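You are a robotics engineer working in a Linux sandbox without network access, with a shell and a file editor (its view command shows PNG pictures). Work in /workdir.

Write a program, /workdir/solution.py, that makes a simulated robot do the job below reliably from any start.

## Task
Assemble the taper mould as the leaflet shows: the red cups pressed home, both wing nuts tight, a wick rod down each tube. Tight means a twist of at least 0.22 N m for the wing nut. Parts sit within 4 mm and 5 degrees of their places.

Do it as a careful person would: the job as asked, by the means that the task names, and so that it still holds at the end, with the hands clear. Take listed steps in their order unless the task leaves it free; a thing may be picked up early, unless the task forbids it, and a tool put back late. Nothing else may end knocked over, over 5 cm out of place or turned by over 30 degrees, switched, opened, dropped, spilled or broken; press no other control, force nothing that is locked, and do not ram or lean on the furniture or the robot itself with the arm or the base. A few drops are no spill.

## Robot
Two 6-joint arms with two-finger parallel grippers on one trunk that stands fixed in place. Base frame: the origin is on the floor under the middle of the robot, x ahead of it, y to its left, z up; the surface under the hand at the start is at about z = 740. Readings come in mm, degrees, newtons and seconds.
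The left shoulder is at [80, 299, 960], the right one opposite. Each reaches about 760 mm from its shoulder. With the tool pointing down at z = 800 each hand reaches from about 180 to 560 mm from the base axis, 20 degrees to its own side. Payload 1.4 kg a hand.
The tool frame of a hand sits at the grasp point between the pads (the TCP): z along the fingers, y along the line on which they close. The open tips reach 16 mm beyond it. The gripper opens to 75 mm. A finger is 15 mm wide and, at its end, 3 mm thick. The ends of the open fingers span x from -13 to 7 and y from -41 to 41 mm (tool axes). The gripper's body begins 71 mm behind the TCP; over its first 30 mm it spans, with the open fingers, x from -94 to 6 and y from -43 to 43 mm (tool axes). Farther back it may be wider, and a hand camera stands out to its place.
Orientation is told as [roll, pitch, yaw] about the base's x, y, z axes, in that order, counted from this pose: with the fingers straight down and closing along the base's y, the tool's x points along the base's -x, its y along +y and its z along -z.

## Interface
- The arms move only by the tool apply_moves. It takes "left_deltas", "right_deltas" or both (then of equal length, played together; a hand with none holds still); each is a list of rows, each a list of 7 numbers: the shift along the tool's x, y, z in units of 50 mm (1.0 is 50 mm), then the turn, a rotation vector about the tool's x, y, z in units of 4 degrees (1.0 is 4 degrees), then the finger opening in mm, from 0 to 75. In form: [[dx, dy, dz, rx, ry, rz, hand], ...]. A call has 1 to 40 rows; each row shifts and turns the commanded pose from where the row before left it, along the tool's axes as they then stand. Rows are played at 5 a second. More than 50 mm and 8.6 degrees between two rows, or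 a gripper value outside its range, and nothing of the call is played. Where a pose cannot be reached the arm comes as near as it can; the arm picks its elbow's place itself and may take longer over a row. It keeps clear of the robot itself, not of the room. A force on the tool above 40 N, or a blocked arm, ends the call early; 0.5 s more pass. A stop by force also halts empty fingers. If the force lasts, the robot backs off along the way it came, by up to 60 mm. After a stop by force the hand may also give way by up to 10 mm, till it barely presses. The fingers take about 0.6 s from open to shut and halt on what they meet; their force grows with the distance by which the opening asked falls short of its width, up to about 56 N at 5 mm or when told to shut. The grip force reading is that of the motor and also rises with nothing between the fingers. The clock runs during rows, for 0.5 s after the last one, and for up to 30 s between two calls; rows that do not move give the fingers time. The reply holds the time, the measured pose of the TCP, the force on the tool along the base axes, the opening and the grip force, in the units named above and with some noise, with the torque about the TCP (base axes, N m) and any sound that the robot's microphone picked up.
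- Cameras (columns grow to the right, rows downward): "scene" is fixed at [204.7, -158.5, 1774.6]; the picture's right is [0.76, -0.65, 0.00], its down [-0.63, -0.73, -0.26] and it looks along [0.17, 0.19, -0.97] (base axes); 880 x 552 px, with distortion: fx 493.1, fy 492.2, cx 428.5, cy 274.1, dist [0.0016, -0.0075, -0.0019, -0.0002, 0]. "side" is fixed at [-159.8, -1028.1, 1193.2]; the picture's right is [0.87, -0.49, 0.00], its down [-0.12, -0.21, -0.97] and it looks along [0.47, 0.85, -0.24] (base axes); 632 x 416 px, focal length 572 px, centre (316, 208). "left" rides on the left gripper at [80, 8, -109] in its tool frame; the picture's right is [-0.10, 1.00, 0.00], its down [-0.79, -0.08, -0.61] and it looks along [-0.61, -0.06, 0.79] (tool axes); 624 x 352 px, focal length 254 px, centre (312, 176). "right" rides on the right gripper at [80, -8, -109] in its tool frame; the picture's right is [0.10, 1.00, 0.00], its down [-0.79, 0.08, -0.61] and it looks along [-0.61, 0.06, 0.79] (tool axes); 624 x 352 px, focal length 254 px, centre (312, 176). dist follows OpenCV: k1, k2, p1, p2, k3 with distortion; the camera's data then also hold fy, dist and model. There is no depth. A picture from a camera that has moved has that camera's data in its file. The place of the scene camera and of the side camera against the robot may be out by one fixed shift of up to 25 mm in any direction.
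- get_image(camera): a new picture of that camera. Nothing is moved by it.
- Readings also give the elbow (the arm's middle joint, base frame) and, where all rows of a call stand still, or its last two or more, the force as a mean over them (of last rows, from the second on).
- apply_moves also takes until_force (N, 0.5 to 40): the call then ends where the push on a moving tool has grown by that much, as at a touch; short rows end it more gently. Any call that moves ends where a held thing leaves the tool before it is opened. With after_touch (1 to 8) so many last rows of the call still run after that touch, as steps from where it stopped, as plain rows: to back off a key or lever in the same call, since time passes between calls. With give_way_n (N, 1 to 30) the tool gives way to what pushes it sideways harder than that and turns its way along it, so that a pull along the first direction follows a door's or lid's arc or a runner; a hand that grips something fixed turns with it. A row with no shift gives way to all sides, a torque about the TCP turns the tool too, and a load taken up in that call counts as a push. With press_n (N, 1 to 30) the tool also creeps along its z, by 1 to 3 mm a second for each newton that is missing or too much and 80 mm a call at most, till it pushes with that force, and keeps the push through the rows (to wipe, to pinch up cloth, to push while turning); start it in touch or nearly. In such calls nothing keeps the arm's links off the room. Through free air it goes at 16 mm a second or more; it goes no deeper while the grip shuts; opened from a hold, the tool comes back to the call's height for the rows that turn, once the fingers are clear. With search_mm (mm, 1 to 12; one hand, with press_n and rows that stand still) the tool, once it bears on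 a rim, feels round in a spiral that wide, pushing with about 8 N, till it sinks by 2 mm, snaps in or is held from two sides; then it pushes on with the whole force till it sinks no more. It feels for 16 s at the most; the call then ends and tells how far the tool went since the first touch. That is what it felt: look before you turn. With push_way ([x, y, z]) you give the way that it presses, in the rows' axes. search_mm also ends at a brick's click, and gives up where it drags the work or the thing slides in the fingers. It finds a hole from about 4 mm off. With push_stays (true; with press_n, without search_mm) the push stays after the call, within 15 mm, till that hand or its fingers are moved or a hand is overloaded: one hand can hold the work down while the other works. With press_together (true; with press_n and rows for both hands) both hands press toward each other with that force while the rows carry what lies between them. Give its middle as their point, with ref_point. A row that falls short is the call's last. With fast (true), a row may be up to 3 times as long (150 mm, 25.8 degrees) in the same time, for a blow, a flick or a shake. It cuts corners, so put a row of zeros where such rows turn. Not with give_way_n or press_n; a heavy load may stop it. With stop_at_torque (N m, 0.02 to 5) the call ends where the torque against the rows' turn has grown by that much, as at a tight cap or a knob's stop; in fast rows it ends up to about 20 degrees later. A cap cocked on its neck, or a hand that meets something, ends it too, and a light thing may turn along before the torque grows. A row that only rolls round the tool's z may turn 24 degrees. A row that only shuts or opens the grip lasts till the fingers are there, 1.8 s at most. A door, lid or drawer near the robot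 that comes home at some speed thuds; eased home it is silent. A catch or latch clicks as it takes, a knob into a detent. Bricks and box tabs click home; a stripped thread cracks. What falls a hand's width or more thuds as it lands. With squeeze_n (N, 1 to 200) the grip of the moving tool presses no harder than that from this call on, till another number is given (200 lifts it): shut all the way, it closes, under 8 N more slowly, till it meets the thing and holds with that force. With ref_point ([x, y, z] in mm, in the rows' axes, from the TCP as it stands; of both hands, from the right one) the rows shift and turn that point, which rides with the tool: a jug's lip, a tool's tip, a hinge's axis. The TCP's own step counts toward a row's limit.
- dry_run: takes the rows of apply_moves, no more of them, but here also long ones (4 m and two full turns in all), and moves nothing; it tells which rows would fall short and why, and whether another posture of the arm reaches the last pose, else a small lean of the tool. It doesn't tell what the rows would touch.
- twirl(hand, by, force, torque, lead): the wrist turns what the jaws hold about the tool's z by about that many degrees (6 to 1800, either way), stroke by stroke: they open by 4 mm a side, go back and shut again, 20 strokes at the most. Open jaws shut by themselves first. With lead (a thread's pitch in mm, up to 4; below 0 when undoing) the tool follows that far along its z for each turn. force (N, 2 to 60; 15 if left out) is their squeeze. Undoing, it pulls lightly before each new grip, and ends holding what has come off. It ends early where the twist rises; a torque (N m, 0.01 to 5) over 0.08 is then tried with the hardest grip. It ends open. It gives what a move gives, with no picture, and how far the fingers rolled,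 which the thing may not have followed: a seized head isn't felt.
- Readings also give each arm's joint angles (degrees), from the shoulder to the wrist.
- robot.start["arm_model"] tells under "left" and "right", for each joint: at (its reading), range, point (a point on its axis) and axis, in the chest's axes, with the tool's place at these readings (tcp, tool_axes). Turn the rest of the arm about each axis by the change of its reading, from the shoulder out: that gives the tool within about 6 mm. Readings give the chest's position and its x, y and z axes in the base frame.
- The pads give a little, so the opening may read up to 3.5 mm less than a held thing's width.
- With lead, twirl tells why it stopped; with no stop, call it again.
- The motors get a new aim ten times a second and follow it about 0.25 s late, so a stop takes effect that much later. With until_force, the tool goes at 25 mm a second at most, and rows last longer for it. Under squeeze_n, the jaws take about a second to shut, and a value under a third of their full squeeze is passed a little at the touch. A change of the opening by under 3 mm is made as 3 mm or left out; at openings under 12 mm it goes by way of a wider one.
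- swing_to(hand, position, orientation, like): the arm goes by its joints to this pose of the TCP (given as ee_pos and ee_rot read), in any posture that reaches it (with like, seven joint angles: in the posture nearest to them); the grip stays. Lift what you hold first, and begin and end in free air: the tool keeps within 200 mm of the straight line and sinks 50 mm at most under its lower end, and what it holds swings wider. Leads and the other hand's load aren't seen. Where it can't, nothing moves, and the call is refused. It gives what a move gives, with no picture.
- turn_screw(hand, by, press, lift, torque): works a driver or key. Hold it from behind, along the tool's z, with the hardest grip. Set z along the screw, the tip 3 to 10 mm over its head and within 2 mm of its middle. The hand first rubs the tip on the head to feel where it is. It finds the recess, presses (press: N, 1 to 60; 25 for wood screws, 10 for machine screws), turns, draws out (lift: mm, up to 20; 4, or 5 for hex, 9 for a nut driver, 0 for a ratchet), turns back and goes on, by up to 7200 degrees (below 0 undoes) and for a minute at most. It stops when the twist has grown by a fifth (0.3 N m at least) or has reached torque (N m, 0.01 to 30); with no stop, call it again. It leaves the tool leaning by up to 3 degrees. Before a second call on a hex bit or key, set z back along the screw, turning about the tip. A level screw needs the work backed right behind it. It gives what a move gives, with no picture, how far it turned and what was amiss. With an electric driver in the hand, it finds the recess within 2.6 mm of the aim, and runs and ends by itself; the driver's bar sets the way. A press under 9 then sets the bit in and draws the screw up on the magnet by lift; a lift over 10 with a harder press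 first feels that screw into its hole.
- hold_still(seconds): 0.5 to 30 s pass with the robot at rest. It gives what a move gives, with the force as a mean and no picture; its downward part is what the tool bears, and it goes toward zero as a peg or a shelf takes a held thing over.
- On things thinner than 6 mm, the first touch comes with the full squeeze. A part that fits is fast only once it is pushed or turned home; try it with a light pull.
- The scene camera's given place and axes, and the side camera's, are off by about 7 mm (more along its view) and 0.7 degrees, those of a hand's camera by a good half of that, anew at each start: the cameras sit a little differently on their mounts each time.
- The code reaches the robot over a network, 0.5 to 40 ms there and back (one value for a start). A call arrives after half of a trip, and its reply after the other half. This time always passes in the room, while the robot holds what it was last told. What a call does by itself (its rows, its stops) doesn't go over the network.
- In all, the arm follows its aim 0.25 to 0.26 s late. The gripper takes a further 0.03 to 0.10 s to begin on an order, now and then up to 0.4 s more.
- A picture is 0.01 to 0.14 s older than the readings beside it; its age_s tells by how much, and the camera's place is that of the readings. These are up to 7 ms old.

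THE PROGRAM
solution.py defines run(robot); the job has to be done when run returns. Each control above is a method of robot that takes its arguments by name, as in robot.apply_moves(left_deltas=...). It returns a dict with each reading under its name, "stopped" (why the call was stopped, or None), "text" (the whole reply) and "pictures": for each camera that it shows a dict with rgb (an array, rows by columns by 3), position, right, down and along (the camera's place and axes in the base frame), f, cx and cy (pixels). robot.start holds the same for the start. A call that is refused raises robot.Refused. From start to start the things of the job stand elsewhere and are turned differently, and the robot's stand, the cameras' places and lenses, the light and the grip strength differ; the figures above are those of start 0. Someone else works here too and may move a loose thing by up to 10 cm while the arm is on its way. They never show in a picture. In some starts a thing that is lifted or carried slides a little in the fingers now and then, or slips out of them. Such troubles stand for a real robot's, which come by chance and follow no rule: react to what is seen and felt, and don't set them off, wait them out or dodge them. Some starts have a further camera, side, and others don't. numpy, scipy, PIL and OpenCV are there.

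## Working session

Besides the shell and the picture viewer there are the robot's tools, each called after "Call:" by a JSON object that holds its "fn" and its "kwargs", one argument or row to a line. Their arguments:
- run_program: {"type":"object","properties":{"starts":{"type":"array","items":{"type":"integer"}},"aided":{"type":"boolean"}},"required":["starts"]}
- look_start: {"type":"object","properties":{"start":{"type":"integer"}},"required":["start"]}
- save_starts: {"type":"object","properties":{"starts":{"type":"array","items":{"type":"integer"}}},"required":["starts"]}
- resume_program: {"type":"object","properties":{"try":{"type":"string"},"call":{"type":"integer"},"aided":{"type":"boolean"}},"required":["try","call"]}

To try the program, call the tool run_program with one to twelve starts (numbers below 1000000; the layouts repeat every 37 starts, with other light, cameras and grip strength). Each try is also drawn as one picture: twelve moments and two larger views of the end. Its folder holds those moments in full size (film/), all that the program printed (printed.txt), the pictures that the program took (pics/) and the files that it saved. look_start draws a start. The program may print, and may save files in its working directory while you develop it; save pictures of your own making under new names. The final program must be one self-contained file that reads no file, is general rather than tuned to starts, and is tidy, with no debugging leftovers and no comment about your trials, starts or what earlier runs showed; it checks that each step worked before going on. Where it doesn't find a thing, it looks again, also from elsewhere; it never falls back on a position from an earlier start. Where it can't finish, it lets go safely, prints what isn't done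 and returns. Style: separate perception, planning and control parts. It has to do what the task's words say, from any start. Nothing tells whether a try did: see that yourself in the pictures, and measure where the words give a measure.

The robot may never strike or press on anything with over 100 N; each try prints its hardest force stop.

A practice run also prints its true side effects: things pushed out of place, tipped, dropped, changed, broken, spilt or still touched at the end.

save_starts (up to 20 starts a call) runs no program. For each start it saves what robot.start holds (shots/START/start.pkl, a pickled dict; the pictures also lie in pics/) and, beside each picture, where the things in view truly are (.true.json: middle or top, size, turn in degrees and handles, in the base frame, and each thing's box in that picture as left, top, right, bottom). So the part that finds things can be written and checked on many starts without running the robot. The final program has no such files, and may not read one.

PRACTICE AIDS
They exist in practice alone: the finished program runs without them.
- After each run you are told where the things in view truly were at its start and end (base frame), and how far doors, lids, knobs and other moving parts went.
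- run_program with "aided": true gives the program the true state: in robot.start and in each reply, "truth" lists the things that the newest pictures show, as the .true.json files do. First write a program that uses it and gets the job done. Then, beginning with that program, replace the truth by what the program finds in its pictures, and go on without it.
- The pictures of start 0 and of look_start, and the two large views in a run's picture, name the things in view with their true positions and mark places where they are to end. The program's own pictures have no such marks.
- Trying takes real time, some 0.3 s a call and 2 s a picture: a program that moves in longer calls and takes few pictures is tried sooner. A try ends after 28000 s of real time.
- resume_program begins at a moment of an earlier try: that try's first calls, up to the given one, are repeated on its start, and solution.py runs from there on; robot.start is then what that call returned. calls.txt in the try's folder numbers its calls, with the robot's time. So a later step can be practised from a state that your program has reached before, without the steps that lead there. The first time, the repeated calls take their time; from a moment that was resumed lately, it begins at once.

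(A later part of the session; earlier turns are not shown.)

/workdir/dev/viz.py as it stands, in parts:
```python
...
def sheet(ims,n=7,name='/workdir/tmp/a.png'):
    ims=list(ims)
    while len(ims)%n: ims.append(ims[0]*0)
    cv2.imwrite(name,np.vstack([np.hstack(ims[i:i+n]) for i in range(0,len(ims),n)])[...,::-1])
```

View /workdir/runs/038_start176/film.png

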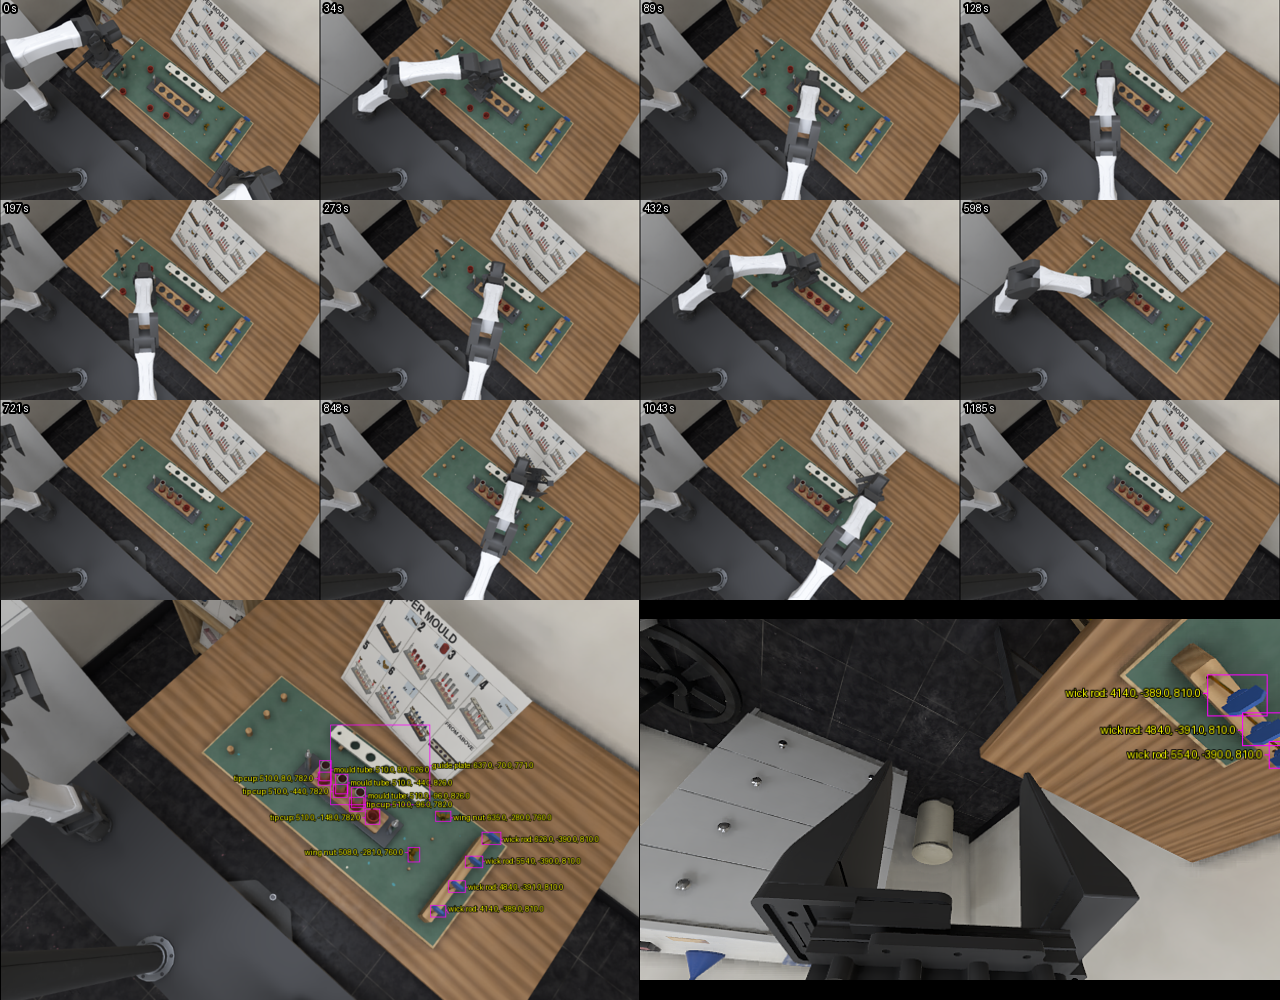

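View /workdir/runs/038_start183/film.png

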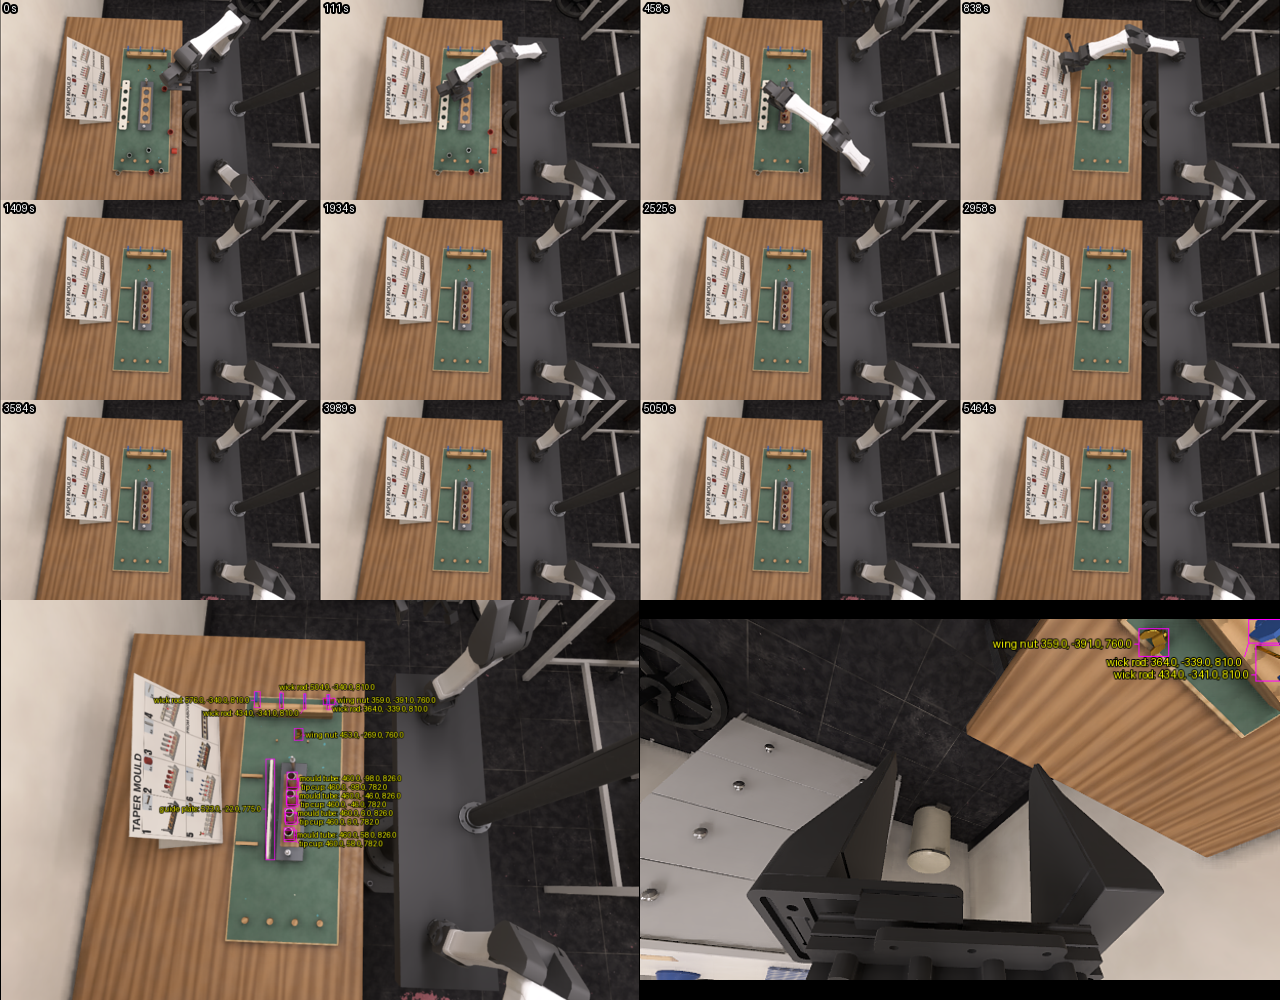

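```bash
cd /workdir; sed -n 1,2000p runs/038_start176/calls.txt | awk '$2>600 && $2<740' | tr '\n' ';'; echo; ls runs/038_start176/pics | grep png | tr '\n' ' '; echo; ls runs/038_start183/pics | grep png | head -150 | tr '\n' ' '; cat dev/harness.py
```

```text
289 600.1 s apply_moves;290 602.3 s apply_moves;291 604.4 s apply_moves;292 604.5 s get_image;293 607.4 s apply_moves;294 609.5 s apply_moves;295 611.7 s apply_moves;296 613.6 s apply_moves;297 616.8 s apply_moves;298 621.4 s apply_moves;299 621.4 s get_image;300 623.0 s apply_moves;301 624.5 s apply_moves;302 624.6 s get_image;303 625.9 s swing_to;304 631.8 s apply_moves;305 637.0 s apply_moves;306 637.0 s get_image;307 639.8 s swing_to;308 644.7 s apply_moves;309 649.6 s apply_moves;310 649.6 s get_image;311 653.4 s apply_moves;312 653.5 s get_image;313 658.2 s apply_moves;314 660.4 s apply_moves;315 662.6 s apply_moves;316 666.0 s apply_moves;317 667.1 s apply_moves;318 667.1 s get_image;319 669.4 s apply_moves;320 675.1 s apply_moves;321 676.7 s apply_moves;322 678.0 s apply_moves;323 678.8 s swing_to;324 683.9 s apply_moves;325 683.9 s get_image;326 690.6 s apply_moves;327 690.7 s get_image;328 697.5 s apply_moves;329 702.9 s apply_moves;330 702.9 s get_image;331 708.4 s apply_moves;332 708.4 s get_image;333 711.5 s apply_moves;334 711.5 s get_image;335 717.1 s apply_moves;336 717.1 s get_image;337 721.3 s apply_moves;338 728.4 s apply_moves;339 728.4 s get_image;340 735.7 s apply_moves;
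000_left.png 000_right.png 000_scene.png 000_side.png 001_scene.png 007_scene.png 010_left.png 012_left.png 015_left.png 017_left.png 020_left.png 022_left.png 025_left.png 029_right.png 032_right.png 035_right.png 037_right.png 040_right.png 042_right.png 045_right.png 048_right.png 050_right.png 058_right.png 062_right.png 068_right.png 071_right.png 077_right.png 079_right.png 082_right.png 088_right.png 091_right.png 099_scene.png 101_right.png 104_right.png 108_right.png 112_right.png 119_right.png 121_right.png 126_right.png 129_right.png 135_right.png 139_right.png 144_right.png 152_right.png 155_right.png 157_right.png 163_right.png 166_right.png 172_right.png 177_right.png 182_right.png 188_right.png 191_left.png 193_left.png 200_left.png 203_left.png 209_left.png 214_left.png 217_left.png 223_left.png 227_left.png 229_left.png 235_left.png 238_left.png 245_left.png 251_left.png 255_left.png 257_left.png 259_left.png 266_left.png 269_left.png 275_left.png 281_left.png 287_left.png 290_left.png 295_right.png 298_left.png 300_left.png 306_left.png 309_left.png 315_left.png 318_left.png 322_left.png 325_left.png 331_left.png 337_left.png 344_left.png 347_left.png 352_right.png 356_left.png 358_left.png 365_left.png 372_scene.png 374_right.png 377_left.png 379_left.png 381_left.png 383_left.png 387_right.png 390_left.png 393_right.png 397_left.png 400_right.png 403_left.png 406_right.png 410_left.png 413_right.png 415_right.png 419_right.png 424_right.png 429_right.png 433_right.png 437_right.png 441_right.png 445_right.png 450_right.png 454_right.png 458_right.png 462_right.png 466_right.png 471_right.png 476_right.png 480_right.png 484_right.png 488_right.png 492_right.png 497_right.png 501_right.png 505_right.png 509_right.png 513_right.png 517_right.png 521_right.png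 526_right.png 531_right.png 535_right.png 539_right.png 543_right.png 547_right.png 551_right.png 555_right.png 560_right.png 564_right.png 568_right.png 572_right.png 577_right.png 581_right.png 585_right.png 590_right.png 594_right.png 598_right.png 
000_left.png 000_right.png 000_scene.png 000_side.png 001_scene.png 007_scene.png 010_left.png 012_left.png 015_left.png 017_left.png 020_left.png 022_left.png 025_left.png 029_right.png 031_right.png 034_right.png 036_right.png 039_right.png 041_right.png 044_right.png 047_right.png 049_right.png 054_right.png 058_right.png 061_right.png 064_right.png 070_right.png 074_left.png 076_left.png 081_left.png 085_left.png 091_left.png 095_left.png 1001_left.png 1004_right.png 1007_left.png 100_left.png 1011_left.png 1013_left.png 1017_right.png 1019_right.png 1021_scene.png 1023_left.png 1025_left.png 1028_right.png 1031_left.png 1034_right.png 1037_left.png 1039_left.png 1043_right.png 1045_right.png 1048_left.png 1051_right.png 1053_right.png 1056_left.png 1059_right.png 1064_left.png 1066_left.png 1069_right.png 106_left.png 1071_right.png 1074_left.png 1077_right.png 1080_left.png 1084_left.png 1086_left.png 1090_right.png 1092_right.png 1094_scene.png 1096_left.png 1099_right.png 109_left.png 1102_left.png 1104_left.png 1107_right.png 1110_left.png 1112_left.png 1115_right.png 1117_right.png 111_left.png 1120_left.png 1122_left.png 1125_right.png 1129_left.png 1133_right.png 1136_left.png 1138_left.png 1142_right.png 1144_right.png 1147_left.png 1150_right.png 1153_left.png 1157_left.png 1159_left.png 1162_right.png 1164_right.png 1166_scene.png 1168_left.png 1170_left.png 1173_right.png 1176_left.png 1179_right.png 1182_left.png 1185_left.png 1189_right.png 118_left.png 1191_right.png 1194_left.png 1196_left.png 1199_right.png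 1202_left.png 1205_right.png 1208_left.png 1210_left.png 1213_right.png 1215_right.png 1218_left.png 1222_right.png 1225_left.png 1229_left.png 122_left.png 1232_right.png 1234_right.png 1237_right.png 1239_scene.png 1241_left.png 1244_left.png 1247_right.png 1250_left.png 1253_right.png 1256_left.png 1258_left.png 1261_right.png 1263_right.png 1266_left.png 1269_right.png 1271_right.png 1274_left.png 1277_right.png 1280_left.png 1282_left.png 1285_right.png 1288_right.png 128_left.png 1291_left.png 1296_right.png 1299_left.png 1303_left.png 1305_left.png 1308_right.png """dev harness: logging, checkpoints, truth comparison"""
import gzip,sys,pickle,time,os,traceback,functools
sys.path.insert(0,'/workdir/dev')
import importlib.util,shutil
if not os.path.exists('mould.py') and os.getcwd()!='/workdir': shutil.copy('/workdir/dev/mould.py','mould_used.py')
import mould
from mould import *
cv2.setNumThreads(1)
np.set_printoptions(precision=1,suppress=True,linewidth=220)
NAME={'cup':CUP,'tube':TUBE,'nut':NUT,'rod':ROD,'plate':PLATE}
KN={k.name:k for k in KINDS}
Kind.__reduce__=lambda self:(kind_named,(self.name,))
def kind_named(n): return KN[n]
class St: cap=3000; calls=0; t=0; truth=[]; base=None; log=None; rec=[]; nv=0; job=None
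def log(*a):
    if St.log is None: St.log=open('log.txt','w')
    print(f'{St.calls:4d} {St.t:4.0f}',*a,file=St.log,flush=True)
class Spy:
    def __init__(s,r): s.r=r; s.start=r.start; s.Refused=r.Refused; s.note(r.start)
    def note(s,rep):
        St.t=rep.get('t',St.t) or St.t
        T=rep.get('truth')
        if T is not None and St.base is not None:
            T=T['things'] if isinstance(T,dict) else T
            St.truth=[(next((k for n,k in NAME.items() if n in t['name']),None),np.array(t['centre'])-St.base,t['yaw'],t['tilt']) for t in T]
    def __getattr__(s,n):
        if n=='r': raise AttributeError
        f=getattr(s.r,n)
        def g(**k):
            rep=f(**k); St.calls+=1; s.note(rep)
            snd=[l for l in rep['text'].split('\n') if l.startswith('heard')]
            snd+=[l[:150] for l in rep['text'].split('\n') if 'reach' in l or 'short' in l]
            if St.t>St.cap: raise RuntimeError('time cap')
            if snd or rep.get('stopped'): log('   !!',rep.get('stopped') or '',*snd)
            return rep
        return g
    def __reduce__(s): return (int,(0,))
def centre(kind,frame): V=kind.vertices; return carry(frame,(V.min(0)+V.max(0))/2)
def vs_truth(kind,frame):
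    c=centre(kind,frame); L=[t for t in St.truth if t[0] is kind]
    s=f'{kind.name.split()[-1]} {c} tilt {angle_between(axis_of(frame),EZ)/DEG:.0f}'
    if L:
        t=min(L,key=lambda t:norm(t[1]-c))
        if norm(t[1]-c)<40: s+=f' err {c-t[1]} ttilt {t[3]} tyaw {t[2]:.0f}'
    return s
def state(a):
    return f'tcp {pos(a.tool)} sl {slant(a.tool)/DEG:.0f} F {a.force} M {(a.moment*100).round().astype(int)} w {a.width} g {a.reply[a.side+"_finger_force"]:.0f}'
def safe(f,*a,**k):
    try: f(*a,**k)
    except Exception as e: log('LOGERR',repr(e))
def wrap(cls,name,after=None,before=None):
    if not hasattr(cls,name): return
    f=getattr(cls,name)
    @functools.wraps(f)
    def g(self,*a,**k):
        if before: safe(before,self,*a,**k)
        t0=time.process_time(); r=f(self,*a,**k); St.cpu=time.process_time()-t0
        if after: safe(after,self,r,*a,**k)
        return r
    setattr(cls,name,g)
def held(h): return ' held '+vs_truth(h.part.kind,h.arm.tool@invert(h.grip)) if h.part else ''
def after_observe(h,v,*a,**k):
    if v is None: log('  LOOK FAILED'); return
    f=St.fit; v.held=St.held; s=f'  look{St.nv} {h.arm.side[0]} '+(f'{f.found}/{f.sought} s{f.surprise:.0f} m{pos(v.camera@invert(h.arm.model.seat()))-pos(h.arm.tool)}' if f else '')+f' cpu{St.cpu:.1f}'
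    if h.part and hasattr(v,'held'): s+=f' hf {v.held.found}/{v.held.sought} s{v.held.surprise:.0f} d{difference(v.held.frame,invert(h.grip))/[1,1,1,DEG,DEG,DEG]}'+held(h)
    log(s+' n='+''.join(str(len(h.workspace.loose(k))) for k in(CUP,TUBE,PLATE,NUT,ROD)))
    os.makedirs('views',exist_ok=True)
    w=copy.copy(v); w.likenesses={}; w.rgb=cv2.imencode('.png',v.rgb)[1]; w.free=cv2.imencode('.png',v.free)[1]
    w.side,w.width,w.seat,w.tool,w.truth=h.arm.side,h.arm.width,h.arm.model.seat(),h.arm.tool,St.truth
    w.hold=(h.part.kind,h.grip) if h.part else None; w.parts=[(p.kind,p.frame,p.place) for p in h.workspace.parts]
    pickle.dump(w,open(f'views/{St.nv:03d}.pkl','wb')); St.nv+=1
def load_view(path):
    w=pickle.load(open(path,'rb')); w.rgb=cv2.imdecode(w.rgb,1); w.free=cv2.imdecode(w.free,0); return w
def after_play(a,r,*x,**k): St.rec.append((St.calls,St.t,a.side,a.command,a.joints,a.bias.copy(),a.force,a.moment,a.width,a.tool))
def checkpoint(job,*a,**k):
    if not St.ck: return
    os.makedirs('ck',exist_ok=True)
    for h in job.hands.values(): h.arm.reply={k:v for k,v in h.arm.reply.items() if k!='pictures'}
    with gzip.open(f'ck/{St.calls}.pkl','wb',compresslevel=1) as f: f.write(pickle.dumps((job,St.calls,St.base)))
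    log('checkpoint',St.calls)
St.ck=True
View.__getstate__=lambda v:{**v.__dict__,'likenesses':{}}
def load_ck(path):
    b=open(path,'rb').read(); job,c,base=pickle.loads(gzip.decompress(b) if b[:2]==b'\x1f\x8b' else b); W=job.workspace
    if not hasattr(job.planner,'used_rests'):
        job.planner.used_rests=[]
        for h in job.hands.values(): h.place=None; h.failures=0; h.arm.sounds=''
        for p in W.parts: p.fast=p.__dict__.get('tight',False) or (p.kind is CUP and p.place is not None)
    if not hasattr(W,'lost'): W.lost={}; W.held=next((h.part for h in job.hands.values() if h.part),None); job.unsurveyed=[]
    if not hasattr(job,'first_looks'):
        job.first_looks=[]
        for h in job.hands.values(): h.arm.rows_played=0; h.arm.angles=np.array(h.arm.reply[h.arm.side+'_joint angles'])
    if not hasattr(W,'sought'): W.sought=None
    for p in W.parts:
        if 'checked' not in p.__dict__ and p.place is not None: p.checked=True; p.fast=p.fast or p.kind is ROD
    return job,c,base
def go(job,begin=False,kinds=ORDER):
    try:
        mould.ORDER=tuple(kinds); job.work(); done=not any(job.left(k) for k in kinds); job.end(); log('DONE' if done else 'NOT DONE'); print('done',done)
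    except Exception as e:
        log(traceback.format_exc()); print(repr(e))
    inventory(job); finish()
def resume(robot,path):
    job,St.calls,St.base=load_ck(path); job.robot=Spy(robot)
    for h in job.hands.values(): h.arm.robot=job.robot
    return job
def finish(): pickle.dump(St.rec,open('rec.pkl','wb')); log('cpu',round(time.process_time()))
def record(name,slot):
    f=getattr(mould,name)
    def g(*a,**k):
        r=f(*a,**k); setattr(St,slot,r); return r
    setattr(mould,name,g)
St.fit=St.held=None
Arm.force=property(lambda a:np.array(a.reply[a.side+'_wrist_force']))
def install():
    record('locate_camera','fit'); record('fit_held','held')
    wrap(Arm,'anchor',lambda a,r:log('  anchored',a.side,a.command_known,a.lags/DEG),lambda a:log('  anchoring',a.rows_played,a.lags/DEG,a.bias/DEG))
    wrap(Hand,'observe',after_observe); wrap(Arm,'play',after_play)
    wrap(Arm,'settle',lambda a,r,g,p=(0,0,0),**k:log('  settled',carry(a.tool,p)-carry(g,p),state(a)))
    wrap(Arm,'sink',lambda a,r,g,p=(0,0,0),*x,**k:log('  sunk',carry(a.tool,p)-carry(g,p),state(a)))
    wrap(Hand,'grasp',lambda h,r,p:log(' took',state(h.arm)),lambda h,p:log('TAKE',p.side,vs_truth(p.part.kind,p.part.frame),f'cost {p.cost:.1f} slant {slant(p.tool)/DEG:.0f} open {p.opening:.0f}'))
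    wrap(Planner,'revised',lambda P,r,p,b:log('  revised',vs_truth(p.part.kind,p.part.frame)))
    wrap(Planner,'plan_taking',lambda P,r,*a,**k:log(f'planned cpu{St.cpu:.1f} {r.cost:.1f}'))
    wrap(Planner,'plan_putting',lambda P,r,s,p,g,*a:log(f' PUT {r.place}{"" if r.for_good else "w"} cost {r.cost:.1f} cpu{St.cpu:.1f}',*( (pos(r.goal),f'slant {slant(r.goal@g)/DEG:.0f}') if r.goal is not None else ())))
    wrap(Planner,'plan_riddance',lambda P,r,s,p,g:log(f' RIDDANCE cost {r.cost:.1f}',pos(r.goal),f'slant {slant(r.goal@g)/DEG:.0f}'))
    wrap(Hand,'holds_back',lambda h,r,g:log('  holds back',r,state(h.arm)))
    wrap(Hand,'press_home',lambda h,r,*a,**k:log('  pressed',state(h.arm)))
    wrap(Hand,'twist_down',lambda h,r,g,l,w:log(f'  twisted {w} h {h.height_over(g):.1f}',r,(carry(h.arm.tool,h.foot())-pos(g))[:2]),lambda h,g,l,w:log(f'  at h {h.height_over(g):.1f}') if h.height_over(g)>l else None)
    wrap(Hand,'stir',lambda h,r,g,rad:log('  stirred',rad,f'{h.height_over(g):.1f}',state(h.arm)))
    wrap(Job,'inspect',lambda j,r,p,*a,**k:log(' inspected',p))
    wrap(Workspace,'_shown_in_place',lambda W,r,p,v:log(f'  confirm {p.kind.name} yaw {yaw_of(p.frame)/DEG:.0f} ev '+' '.join('%.2f'%x for x in r),vs_truth(p.kind,p.frame)) if p in W.parts or min(r)>.4 else None)
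    wrap(Arm,'push',lambda a,r,f,*x,**k:log('  pushed',f,state(a)))
    def conf(W,r,p,v):
        if hasattr(p,'check'):
            (sh,q),f=p.check; log(f'  confirm {p.kind.name} yaw {yaw_of(f.frame)/DEG:.0f} ev {sh:.2f} {q:.2f} fit {f.found}/{f.sought} d{difference(f.frame,p.frame)/[1,1,1,DEG,DEG,DEG]}',vs_truth(p.kind,p.frame))
    wrap(Workspace,'lose',None,lambda W,p:log('  LOSE',vs_truth(p.kind,p.frame)))
    wrap(Job,'search',lambda j,r,k:log(' searched',k.name,'missing',j.workspace.missing(k)),lambda j,k:log('SEARCH',k.name))
    wrap(Planner,'plan_turning',lambda P,r,n:log(f'TURN {r.side} lean {r.lean/DEG:.0f} cost {r.cost:.1f}'))
    wrap(NutTurner,'stroke',lambda t,r,s:log('  stroke',r,f'roll {t.roll/DEG:.0f} yaw {yaw_of(t.nut.frame)/DEG:.0f}',vs_truth(NUT,t.nut.frame),f'tcpz {pos(t.arm.tool)[2]:.1f}'))
    wrap(NutTurner,'wrench',lambda t,r:log('  wrenched',r,state(t.arm)),lambda t:log('  wrench',state(t.arm)))
    wrap(Job,'step',lambda j,r,k:checkpoint(j)); wrap(Job,'recover',lambda j,r,k:checkpoint(j))
    mould.print=lambda *a:log('INTERR' if 'again' in str(a[0]) else 'SAYS',*a,*([] if sys.exc_info()[0] in (None,Interrupted) else ['UNFORESEEN',traceback.format_exc()]))
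    wrap(Hand,'let_go',lambda h,r,*a,**k:log('  let go',vs_truth(r.kind,r.frame),state(h.arm)))
def spy(robot):
    T=robot.start.get('truth')
    if T is not None:
        T=T['things'] if isinstance(T,dict) else T
        c=[t for t in T if t['name']=='guide plate'][0]['centre']; St.base=np.array([c[0]-127,c[1],0.])
    return Spy(robot)
def inventory(job):
    for p in job.workspace.parts: log('   *',p.place,vs_truth(p.kind,p.frame))
```

```bash
cd /workdir; cat > dev/sheet.py <<'EOF'
import sys,cv2,numpy as np
run=sys.argv[1]; names=sys.argv[2:]
ims=[]
for n in names:
    im=cv2.imread(f'/workdir/runs/{run}/pics/{n}.png'); im=cv2.resize(im,(624,352)); cv2.putText(im,n,(5,18),0,.6,(0,255,255),2); ims.append(im)
while len(ims)%2: ims.append(ims[0]*0)
cv2.imwrite('/workdir/tmp/sheet.png',np.vstack([np.hstack(ims[i:i+2]) for i in range(0,len(ims),2)]))
EOF
python3 dev/sheet.py 038_start176 356_left 358_left 365_left 372_scene 374_right 377_left; cp tmp/sheet.png tmp/s176.png; ls runs/038_start183/pics | grep png | sort -n | awk -F_ '$1>300 && $1<470' | tr '\n' ' '
```

```text
303_left.png 306_left.png 313_left.png 318_left.png 324_left.png 327_left.png 332_right.png 334_right.png 339_right.png 348_left.png 350_left.png 353_right.png 355_right.png 358_right.png 360_right.png 362_right.png 367_left.png 369_left.png 373_right.png 375_right.png 377_right.png 379_right.png 392_left.png 395_right.png 397_right.png 399_right.png 402_scene.png 404_left.png 406_left.png 409_right.png 412_left.png 417_right.png 419_right.png 422_left.png 424_left.png 426_left.png 430_right.png 433_left.png 436_right.png 440_left.png 444_right.png 446_right.png 449_left.png 451_left.png 454_right.png 457_left.png 461_right.png 465_left.png 469_left.png 
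```

View /workdir/tmp/s176.png

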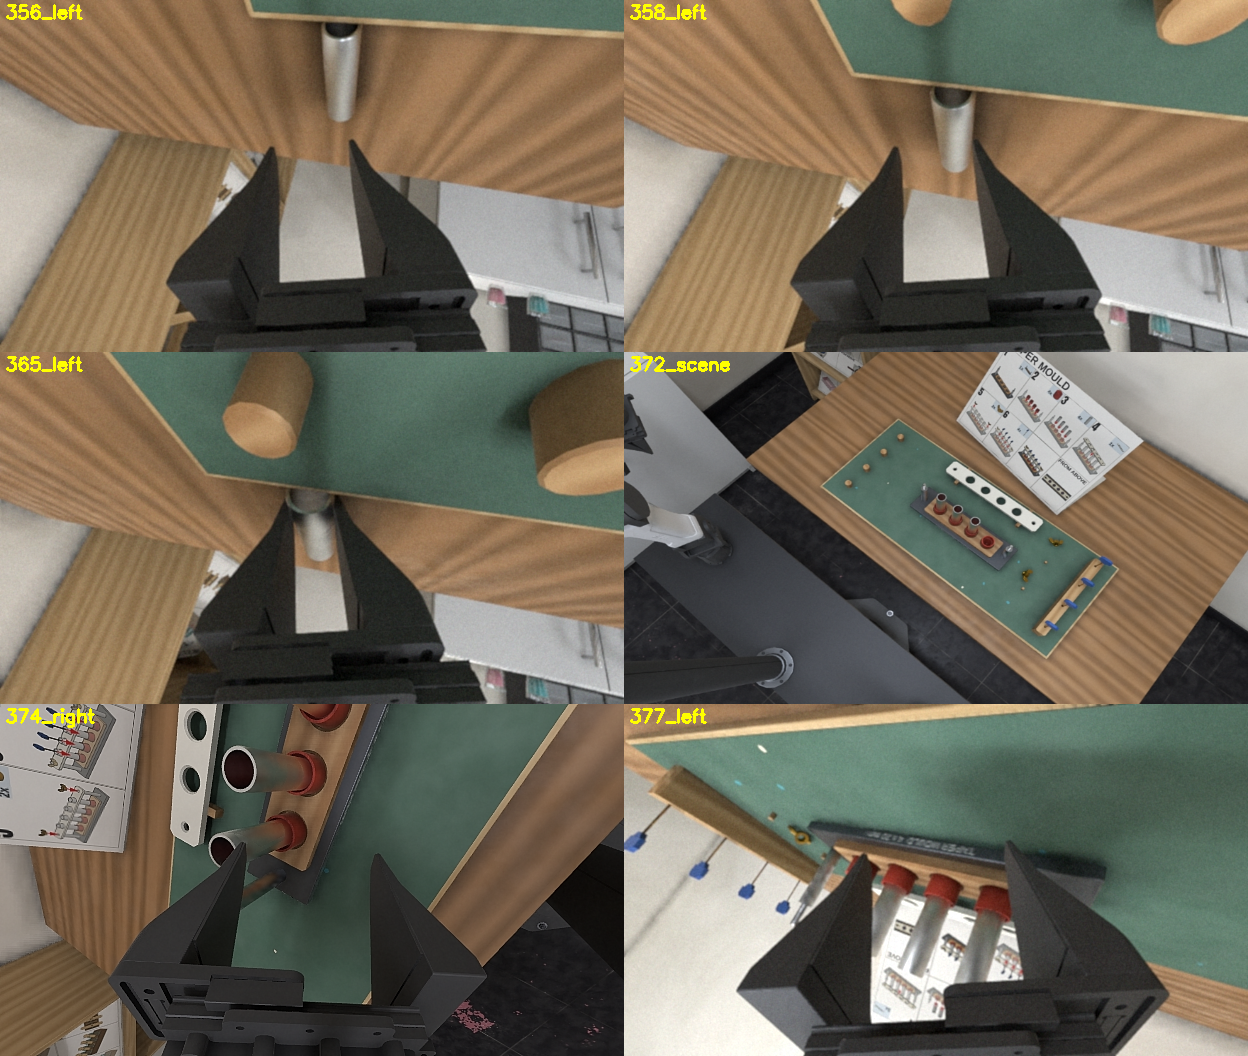

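```bash
cd /workdir; python3 dev/sheet.py 038_start183 360_right 362_right 367_left 369_left 373_right 379_right 392_left 395_right 399_right 402_scene;  sed -n 1,2000p runs/038_start183/calls.txt | awk '$2>640 && $2<860' | sed 's/apply_moves/m/;s/get_image/I/' | tr '\n' ';'
```

```text
315 640.9 s m;316 640.9 s I;317 642.6 s m;318 642.6 s I;319 644.7 s m;320 646.4 s m;321 652.5 s m;322 657.4 s m;323 657.4 s I;324 664.9 s m;325 664.9 s I;326 672.1 s m;327 677.6 s m;328 677.6 s I;329 680.9 s m;330 680.9 s I;331 684.7 s m;332 684.7 s I;333 686.6 s m;334 686.6 s I;335 689.0 s m;336 691.1 s m;337 693.3 s m;338 696.2 s m;339 698.1 s m;340 700.1 s m;341 701.6 s m;342 703.5 s m;343 704.4 s swing_to;344 711.5 s m;345 718.4 s m;346 718.5 s I;347 726.0 s m;348 732.5 s m;349 732.5 s I;350 739.6 s m;351 739.6 s I;352 745.8 s m;353 745.8 s I;354 751.2 s m;355 751.2 s I;356 759.1 s m;357 759.1 s I;358 761.4 s m;359 761.4 s I;360 768.9 s m;361 773.6 s m;362 773.6 s I;363 778.8 s m;364 784.2 s m;365 784.3 s I;366 785.6 s swing_to;367 791.1 s m;368 797.6 s m;369 797.6 s I;370 800.1 s m;371 800.1 s I;372 806.7 s m;373 811.4 s m;374 811.4 s I;375 819.6 s m;376 819.6 s I;377 827.2 s m;378 827.3 s I;379 832.1 s m;380 838.4 s m;381 838.4 s I;382 845.3 s m;383 851.8 s m;384 851.8 s I;385 858.9 s m;
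```

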